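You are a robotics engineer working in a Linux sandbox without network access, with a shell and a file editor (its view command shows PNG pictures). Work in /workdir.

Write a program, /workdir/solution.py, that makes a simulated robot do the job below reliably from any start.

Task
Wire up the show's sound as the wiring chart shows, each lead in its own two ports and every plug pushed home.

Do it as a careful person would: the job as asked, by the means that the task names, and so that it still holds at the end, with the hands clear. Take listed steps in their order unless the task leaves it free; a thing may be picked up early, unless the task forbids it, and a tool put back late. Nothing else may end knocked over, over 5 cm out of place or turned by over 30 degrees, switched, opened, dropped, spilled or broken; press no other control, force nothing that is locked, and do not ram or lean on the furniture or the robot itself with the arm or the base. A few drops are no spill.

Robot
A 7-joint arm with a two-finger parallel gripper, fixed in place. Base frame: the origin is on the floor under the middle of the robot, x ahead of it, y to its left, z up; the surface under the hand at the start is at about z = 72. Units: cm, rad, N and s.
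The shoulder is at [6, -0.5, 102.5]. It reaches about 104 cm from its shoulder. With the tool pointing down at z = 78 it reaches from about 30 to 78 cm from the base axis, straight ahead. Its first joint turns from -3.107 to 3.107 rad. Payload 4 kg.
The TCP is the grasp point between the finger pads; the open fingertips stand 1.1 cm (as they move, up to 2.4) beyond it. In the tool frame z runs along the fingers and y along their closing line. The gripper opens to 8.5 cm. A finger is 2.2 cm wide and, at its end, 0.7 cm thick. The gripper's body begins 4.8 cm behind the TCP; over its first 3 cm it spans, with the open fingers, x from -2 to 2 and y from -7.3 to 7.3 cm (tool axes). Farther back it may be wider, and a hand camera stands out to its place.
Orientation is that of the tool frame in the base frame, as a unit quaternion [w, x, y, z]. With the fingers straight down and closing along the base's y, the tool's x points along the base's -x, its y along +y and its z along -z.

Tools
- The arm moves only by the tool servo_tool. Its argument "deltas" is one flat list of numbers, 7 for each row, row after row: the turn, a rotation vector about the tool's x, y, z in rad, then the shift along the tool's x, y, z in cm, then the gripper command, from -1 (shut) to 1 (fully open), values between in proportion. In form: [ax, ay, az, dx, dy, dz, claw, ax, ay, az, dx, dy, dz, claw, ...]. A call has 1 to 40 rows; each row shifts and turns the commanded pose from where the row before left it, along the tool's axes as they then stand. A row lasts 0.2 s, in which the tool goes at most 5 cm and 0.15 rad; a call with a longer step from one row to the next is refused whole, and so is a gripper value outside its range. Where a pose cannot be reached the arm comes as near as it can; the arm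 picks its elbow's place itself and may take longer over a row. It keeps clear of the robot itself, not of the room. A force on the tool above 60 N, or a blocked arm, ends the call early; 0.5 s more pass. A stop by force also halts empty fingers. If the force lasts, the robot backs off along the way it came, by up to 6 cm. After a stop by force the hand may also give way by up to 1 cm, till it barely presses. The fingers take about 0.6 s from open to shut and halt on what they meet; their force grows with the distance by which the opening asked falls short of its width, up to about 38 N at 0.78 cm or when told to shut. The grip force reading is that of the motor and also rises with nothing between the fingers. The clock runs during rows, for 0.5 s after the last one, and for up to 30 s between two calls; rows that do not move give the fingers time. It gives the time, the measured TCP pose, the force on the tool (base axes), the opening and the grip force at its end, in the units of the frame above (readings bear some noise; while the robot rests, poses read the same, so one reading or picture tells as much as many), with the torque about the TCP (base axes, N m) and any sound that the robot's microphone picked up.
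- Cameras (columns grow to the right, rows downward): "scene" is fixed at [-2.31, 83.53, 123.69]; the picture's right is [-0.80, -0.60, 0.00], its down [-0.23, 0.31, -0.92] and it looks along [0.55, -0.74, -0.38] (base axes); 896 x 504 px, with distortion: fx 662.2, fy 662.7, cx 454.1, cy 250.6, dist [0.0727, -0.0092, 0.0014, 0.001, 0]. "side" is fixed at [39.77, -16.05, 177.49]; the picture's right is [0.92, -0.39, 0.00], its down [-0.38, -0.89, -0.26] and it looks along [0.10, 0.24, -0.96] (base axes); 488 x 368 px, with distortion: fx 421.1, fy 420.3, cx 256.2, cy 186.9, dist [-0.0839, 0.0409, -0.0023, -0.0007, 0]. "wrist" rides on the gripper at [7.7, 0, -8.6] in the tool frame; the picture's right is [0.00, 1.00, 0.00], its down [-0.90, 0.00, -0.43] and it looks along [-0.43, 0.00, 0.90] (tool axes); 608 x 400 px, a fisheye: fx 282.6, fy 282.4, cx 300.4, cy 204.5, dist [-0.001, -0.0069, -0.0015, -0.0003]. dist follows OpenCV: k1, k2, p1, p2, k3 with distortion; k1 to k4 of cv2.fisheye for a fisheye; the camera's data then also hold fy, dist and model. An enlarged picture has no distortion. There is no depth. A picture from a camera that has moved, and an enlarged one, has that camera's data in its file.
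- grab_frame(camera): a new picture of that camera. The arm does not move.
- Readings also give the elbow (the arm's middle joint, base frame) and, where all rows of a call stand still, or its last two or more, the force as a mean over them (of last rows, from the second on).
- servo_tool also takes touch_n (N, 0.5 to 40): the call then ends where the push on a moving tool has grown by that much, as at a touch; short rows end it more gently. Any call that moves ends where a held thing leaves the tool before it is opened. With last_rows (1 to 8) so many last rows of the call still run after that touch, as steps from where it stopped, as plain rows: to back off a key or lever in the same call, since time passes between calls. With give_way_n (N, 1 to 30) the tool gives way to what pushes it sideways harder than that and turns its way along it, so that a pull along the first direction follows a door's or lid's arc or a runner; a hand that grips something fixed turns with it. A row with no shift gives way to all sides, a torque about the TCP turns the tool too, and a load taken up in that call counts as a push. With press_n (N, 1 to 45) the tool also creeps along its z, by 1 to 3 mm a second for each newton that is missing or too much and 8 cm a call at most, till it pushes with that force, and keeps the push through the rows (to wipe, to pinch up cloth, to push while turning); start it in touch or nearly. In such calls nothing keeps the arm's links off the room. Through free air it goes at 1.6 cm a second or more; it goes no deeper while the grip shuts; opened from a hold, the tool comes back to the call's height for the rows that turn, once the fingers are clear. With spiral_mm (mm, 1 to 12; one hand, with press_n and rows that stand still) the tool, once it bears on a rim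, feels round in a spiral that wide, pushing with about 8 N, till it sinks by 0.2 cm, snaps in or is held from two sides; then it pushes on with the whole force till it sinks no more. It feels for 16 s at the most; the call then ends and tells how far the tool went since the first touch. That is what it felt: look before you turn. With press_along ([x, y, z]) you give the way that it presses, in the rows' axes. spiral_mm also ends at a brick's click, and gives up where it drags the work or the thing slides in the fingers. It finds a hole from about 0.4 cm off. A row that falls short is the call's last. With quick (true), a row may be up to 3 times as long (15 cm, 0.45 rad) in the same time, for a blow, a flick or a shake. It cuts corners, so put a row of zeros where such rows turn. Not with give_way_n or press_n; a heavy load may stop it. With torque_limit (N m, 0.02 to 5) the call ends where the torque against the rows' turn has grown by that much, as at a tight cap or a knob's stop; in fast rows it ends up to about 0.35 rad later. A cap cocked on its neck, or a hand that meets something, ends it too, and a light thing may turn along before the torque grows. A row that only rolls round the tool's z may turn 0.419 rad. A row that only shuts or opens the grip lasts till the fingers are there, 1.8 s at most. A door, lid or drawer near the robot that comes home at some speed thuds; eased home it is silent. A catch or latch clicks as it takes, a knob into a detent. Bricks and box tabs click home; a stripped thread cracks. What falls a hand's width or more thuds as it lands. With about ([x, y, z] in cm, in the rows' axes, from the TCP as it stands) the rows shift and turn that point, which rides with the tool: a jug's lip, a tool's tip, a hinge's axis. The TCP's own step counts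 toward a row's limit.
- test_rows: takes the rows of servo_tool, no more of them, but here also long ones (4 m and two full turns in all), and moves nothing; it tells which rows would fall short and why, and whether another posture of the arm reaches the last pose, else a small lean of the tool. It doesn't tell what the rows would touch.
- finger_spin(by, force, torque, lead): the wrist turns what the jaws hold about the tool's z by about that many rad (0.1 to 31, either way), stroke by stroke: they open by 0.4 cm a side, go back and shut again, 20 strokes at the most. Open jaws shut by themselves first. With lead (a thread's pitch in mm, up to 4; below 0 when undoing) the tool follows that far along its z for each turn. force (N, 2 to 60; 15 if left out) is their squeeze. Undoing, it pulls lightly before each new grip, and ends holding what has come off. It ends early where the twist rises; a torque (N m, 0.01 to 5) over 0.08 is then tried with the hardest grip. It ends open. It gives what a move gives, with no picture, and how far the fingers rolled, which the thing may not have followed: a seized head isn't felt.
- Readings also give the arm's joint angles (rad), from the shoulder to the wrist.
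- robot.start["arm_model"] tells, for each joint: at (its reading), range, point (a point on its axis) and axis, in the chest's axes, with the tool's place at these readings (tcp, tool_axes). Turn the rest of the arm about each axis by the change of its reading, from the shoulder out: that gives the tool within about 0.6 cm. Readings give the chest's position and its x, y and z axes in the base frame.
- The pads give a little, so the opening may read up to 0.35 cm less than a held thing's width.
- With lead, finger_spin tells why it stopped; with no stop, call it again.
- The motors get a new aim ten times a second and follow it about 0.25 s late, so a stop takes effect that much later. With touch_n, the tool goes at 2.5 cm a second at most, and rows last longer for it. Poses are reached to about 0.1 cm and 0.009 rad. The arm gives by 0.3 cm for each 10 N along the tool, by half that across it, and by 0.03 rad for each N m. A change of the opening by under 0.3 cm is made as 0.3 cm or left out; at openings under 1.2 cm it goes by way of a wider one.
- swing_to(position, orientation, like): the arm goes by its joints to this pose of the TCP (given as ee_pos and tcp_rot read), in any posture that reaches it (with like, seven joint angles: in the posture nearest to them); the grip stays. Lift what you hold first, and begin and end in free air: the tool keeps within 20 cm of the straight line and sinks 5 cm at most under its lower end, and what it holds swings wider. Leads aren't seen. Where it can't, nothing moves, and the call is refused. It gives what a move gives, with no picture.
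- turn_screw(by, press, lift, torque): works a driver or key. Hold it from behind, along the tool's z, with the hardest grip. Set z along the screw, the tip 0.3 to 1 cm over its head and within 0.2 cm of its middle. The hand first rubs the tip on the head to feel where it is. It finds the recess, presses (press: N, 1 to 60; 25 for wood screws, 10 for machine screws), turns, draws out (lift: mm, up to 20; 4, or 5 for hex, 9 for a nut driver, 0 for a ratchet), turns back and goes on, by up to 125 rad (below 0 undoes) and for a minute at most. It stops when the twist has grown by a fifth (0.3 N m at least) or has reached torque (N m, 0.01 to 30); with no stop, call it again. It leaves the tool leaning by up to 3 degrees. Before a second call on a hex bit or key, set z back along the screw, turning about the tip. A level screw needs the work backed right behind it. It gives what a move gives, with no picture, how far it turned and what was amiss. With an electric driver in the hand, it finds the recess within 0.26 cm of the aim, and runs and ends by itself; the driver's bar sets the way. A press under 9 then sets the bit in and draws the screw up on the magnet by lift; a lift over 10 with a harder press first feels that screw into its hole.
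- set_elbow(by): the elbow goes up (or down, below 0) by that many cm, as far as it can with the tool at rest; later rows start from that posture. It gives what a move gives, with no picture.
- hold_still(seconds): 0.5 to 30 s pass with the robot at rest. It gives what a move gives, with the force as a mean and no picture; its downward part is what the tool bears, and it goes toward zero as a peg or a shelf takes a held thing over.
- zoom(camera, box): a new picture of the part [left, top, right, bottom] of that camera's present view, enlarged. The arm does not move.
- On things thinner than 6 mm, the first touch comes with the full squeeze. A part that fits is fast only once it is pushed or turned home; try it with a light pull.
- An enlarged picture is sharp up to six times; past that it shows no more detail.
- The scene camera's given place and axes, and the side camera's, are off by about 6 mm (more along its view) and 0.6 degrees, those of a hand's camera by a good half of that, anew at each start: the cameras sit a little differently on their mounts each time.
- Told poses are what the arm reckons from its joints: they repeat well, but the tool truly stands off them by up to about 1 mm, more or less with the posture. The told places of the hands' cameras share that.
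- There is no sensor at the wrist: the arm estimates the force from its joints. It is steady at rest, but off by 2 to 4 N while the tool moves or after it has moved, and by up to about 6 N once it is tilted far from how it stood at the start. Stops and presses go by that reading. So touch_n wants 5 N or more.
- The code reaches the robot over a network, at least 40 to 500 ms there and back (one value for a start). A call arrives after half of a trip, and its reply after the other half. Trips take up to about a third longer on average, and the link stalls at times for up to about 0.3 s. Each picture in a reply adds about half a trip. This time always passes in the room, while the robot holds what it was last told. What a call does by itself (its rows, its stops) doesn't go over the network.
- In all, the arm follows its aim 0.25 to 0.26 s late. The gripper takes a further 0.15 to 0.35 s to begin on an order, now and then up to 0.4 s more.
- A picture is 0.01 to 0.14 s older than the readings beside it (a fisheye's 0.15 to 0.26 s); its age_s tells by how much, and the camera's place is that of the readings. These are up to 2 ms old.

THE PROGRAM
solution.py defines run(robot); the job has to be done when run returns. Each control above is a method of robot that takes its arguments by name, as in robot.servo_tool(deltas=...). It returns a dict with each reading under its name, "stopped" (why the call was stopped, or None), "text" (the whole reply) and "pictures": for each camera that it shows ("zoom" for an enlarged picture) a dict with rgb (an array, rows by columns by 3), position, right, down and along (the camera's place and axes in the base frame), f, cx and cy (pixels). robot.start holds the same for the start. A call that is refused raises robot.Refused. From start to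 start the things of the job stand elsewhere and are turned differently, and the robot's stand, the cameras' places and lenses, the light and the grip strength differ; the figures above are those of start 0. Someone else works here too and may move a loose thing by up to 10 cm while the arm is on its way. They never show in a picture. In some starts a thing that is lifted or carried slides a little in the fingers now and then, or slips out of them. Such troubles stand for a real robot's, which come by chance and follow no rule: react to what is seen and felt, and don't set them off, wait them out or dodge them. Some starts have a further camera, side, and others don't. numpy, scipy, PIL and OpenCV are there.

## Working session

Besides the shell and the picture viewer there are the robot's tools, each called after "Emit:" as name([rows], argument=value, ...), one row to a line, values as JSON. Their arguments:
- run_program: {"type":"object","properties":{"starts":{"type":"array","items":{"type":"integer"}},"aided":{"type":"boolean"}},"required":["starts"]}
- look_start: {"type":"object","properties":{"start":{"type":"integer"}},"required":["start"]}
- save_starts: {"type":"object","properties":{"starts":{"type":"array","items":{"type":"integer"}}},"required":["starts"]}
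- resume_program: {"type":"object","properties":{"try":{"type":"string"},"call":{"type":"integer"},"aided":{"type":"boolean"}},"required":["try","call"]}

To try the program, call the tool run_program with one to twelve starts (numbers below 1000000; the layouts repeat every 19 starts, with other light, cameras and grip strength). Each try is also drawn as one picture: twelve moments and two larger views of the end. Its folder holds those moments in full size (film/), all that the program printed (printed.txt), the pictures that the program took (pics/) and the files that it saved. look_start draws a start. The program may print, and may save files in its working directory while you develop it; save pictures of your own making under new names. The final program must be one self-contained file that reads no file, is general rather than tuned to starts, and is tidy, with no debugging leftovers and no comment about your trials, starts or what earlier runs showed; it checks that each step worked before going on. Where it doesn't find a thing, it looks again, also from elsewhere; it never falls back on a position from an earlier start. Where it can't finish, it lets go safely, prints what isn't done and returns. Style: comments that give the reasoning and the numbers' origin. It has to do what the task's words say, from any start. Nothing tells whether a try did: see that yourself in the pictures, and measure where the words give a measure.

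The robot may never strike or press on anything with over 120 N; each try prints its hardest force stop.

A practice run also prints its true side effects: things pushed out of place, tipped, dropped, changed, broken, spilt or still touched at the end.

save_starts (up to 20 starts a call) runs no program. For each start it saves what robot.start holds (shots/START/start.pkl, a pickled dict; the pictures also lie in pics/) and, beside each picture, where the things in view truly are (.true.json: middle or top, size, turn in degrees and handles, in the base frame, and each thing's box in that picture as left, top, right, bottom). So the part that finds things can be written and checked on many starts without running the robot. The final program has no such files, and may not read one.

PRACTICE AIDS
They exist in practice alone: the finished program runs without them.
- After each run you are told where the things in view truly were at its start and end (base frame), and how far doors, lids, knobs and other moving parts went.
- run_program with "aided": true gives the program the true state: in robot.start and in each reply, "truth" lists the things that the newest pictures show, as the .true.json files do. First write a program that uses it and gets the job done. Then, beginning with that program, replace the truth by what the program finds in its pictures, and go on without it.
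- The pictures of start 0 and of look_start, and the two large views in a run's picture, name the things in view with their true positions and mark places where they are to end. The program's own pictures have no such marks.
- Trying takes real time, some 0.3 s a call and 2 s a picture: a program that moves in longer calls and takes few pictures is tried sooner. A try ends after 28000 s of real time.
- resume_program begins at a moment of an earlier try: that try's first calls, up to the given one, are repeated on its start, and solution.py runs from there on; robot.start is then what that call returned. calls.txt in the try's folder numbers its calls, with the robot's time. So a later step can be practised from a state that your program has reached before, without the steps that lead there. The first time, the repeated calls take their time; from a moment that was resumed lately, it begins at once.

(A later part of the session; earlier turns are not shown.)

View /workdir/dev/chk/e512.png

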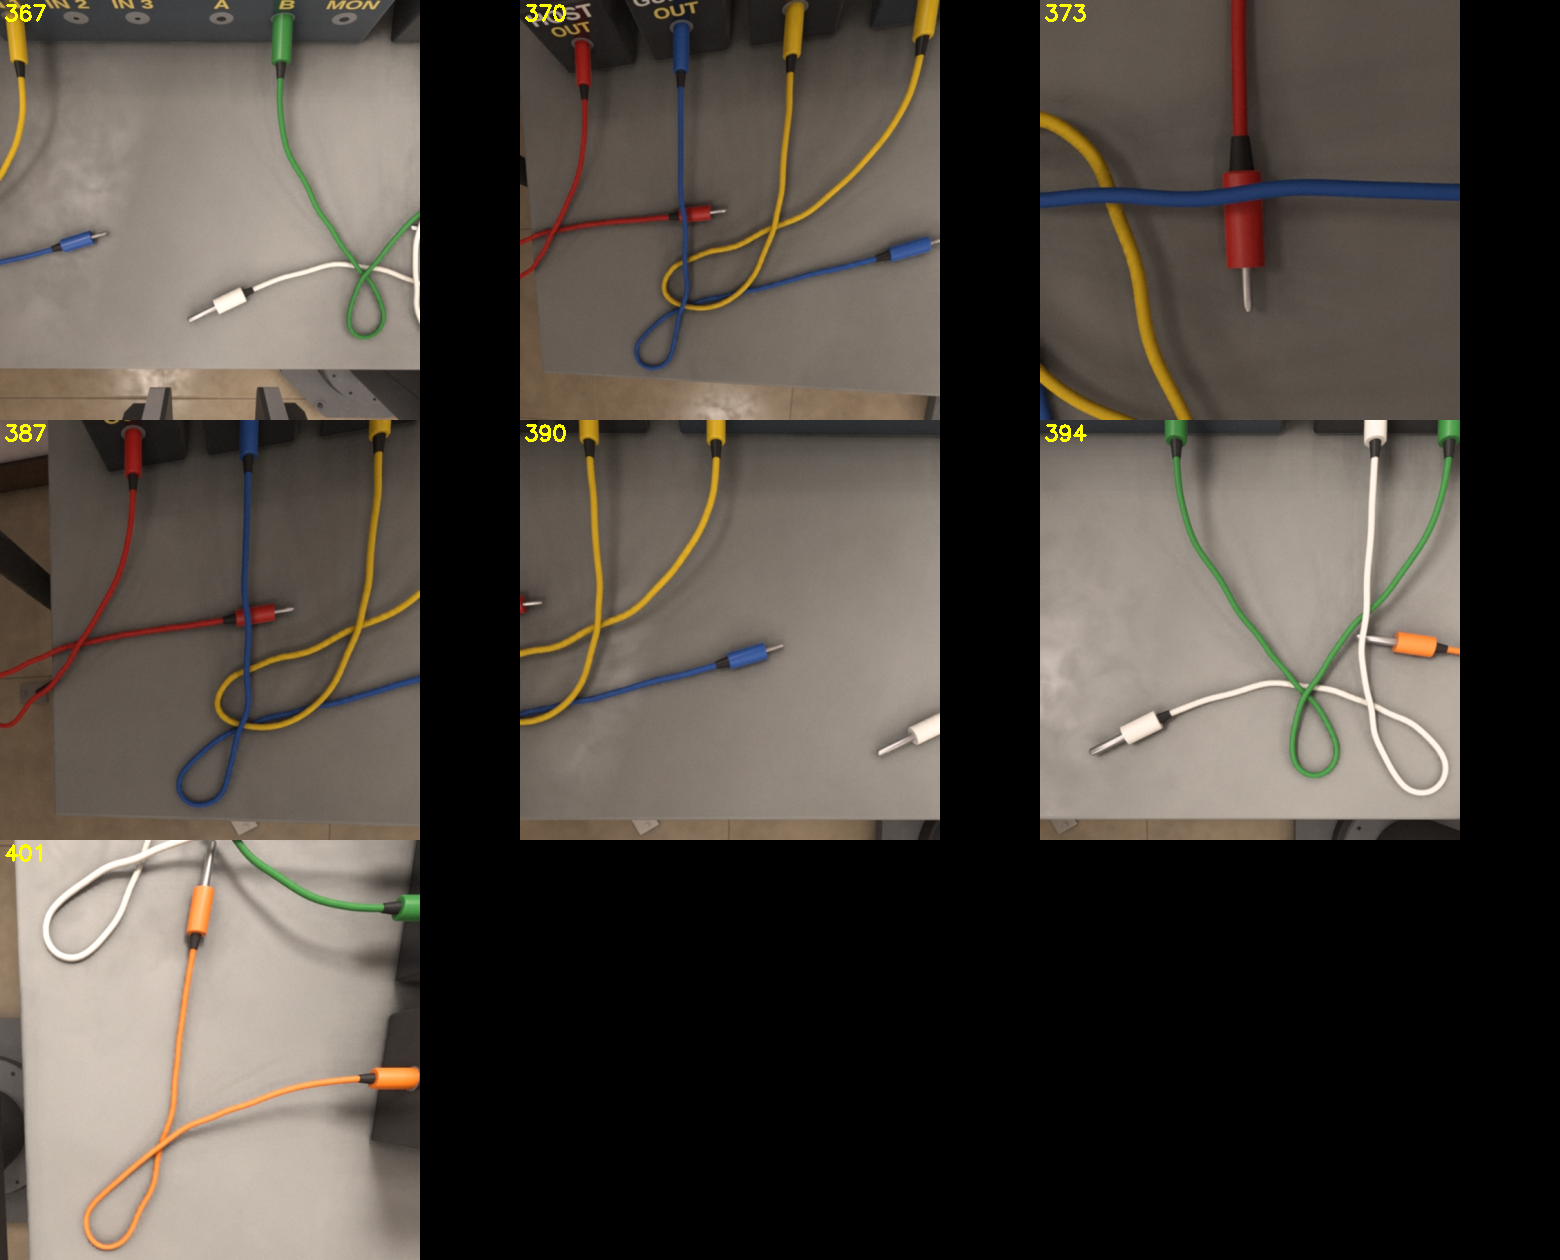

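```bash
cd /workdir && cmp solution.py dev/final_v4.py && for d in runs/069_* runs/071_*; do cmp -s solution.py $d/solution.py || echo differs $d; done; python3 -m py_compile solution.py && echo compiles; grep -nE "open\(|pickle|truth|imwrite|imread|debug|TODO|WIRING" solution.py; grep -n "^import\|^from" solution.py; sed -n 1,30p solution.py; tail -32 solution.py
```

```text
compiles
15:import contextlib
16:import itertools
18:import cv2
19:import numpy as np
20:from PIL import Image, ImageDraw, ImageFont
21:from scipy import ndimage, optimize
22:from scipy.spatial.transform import Rotation
"""Patch the six leads between the sound boxes as the wiring chart shows.

The hand camera finds the row of ports and, from the same pictures, its own true place on
the hand.  Each plug is then looked for on the table, taken by its barrel, measured in the
fingers, felt into its port and pushed until it is home.  A plug that can't be taken where
it lies is first moved into the open, or hauled up if it hangs over the table's edge.  At
the end every port is looked at again.

Lengths are in cm, angles in rad.  Once the ports are found, all places are in the "desk
frame": the box fronts are the plane x = 0, x points into them, y runs to the left along
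them and z = 0 is the table top.  A pose of the hand is (x, y, z, yaw, tilt, roll): the
middle of the shut fingertips, the heading of the hand's camera side, how far the fingers
point ahead of straight down, and the roll about the heading.
"""
import contextlib
import itertools

import cv2
import numpy as np
from PIL import Image, ImageDraw, ImageFont
from scipy import ndimage, optimize
from scipy.spatial.transform import Rotation

rad = np.radians

TABLE_Z = 72.0      # the task's figure for the table top, base frame
TIP = 2.4           # the task's figure: shut fingertips beyond the TCP
FULL_OPEN = 8.5
STILL = 3           # rows of rest (0.2 s each) that let the arm settle for a picture

                    self.step()
                    continue
                for name in self.desk.ports:
                    self.see_home(name)
                break
            except (Trouble, self.arm.robot.Refused) as trouble:
                print(f"A step did not work: {trouble}.")
                self.troubles += 1

    def undone(self):
        """A line for each port that isn't as the chart shows."""
        return [f"the {colour} plug in {name} is not seen to be home" if name in self.desk.plugged
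                else f"no {colour} plug is in {name}"
                for name, colour in self.colours.items() if not self.is_home(name)]


def run(robot):
    arm = Arm(robot)
    try:
        desk = Desk(find_ports(arm))
        wiring = read_chart(arm)
    except (Trouble, robot.Refused) as trouble:
        print(f"Not done: nothing is plugged in, as {trouble}.")
        return
    job = Job(arm, desk, wiring)
    job.work()
    arm.move(raised(arm.aim, 10, 25))       # clear of the boxes and the cords
    undone = job.undone()
    if undone:
        print(f"Not done: {'; '.join(undone)}.")
    else:
        print("All six leads are plugged in as the chart shows.")
```

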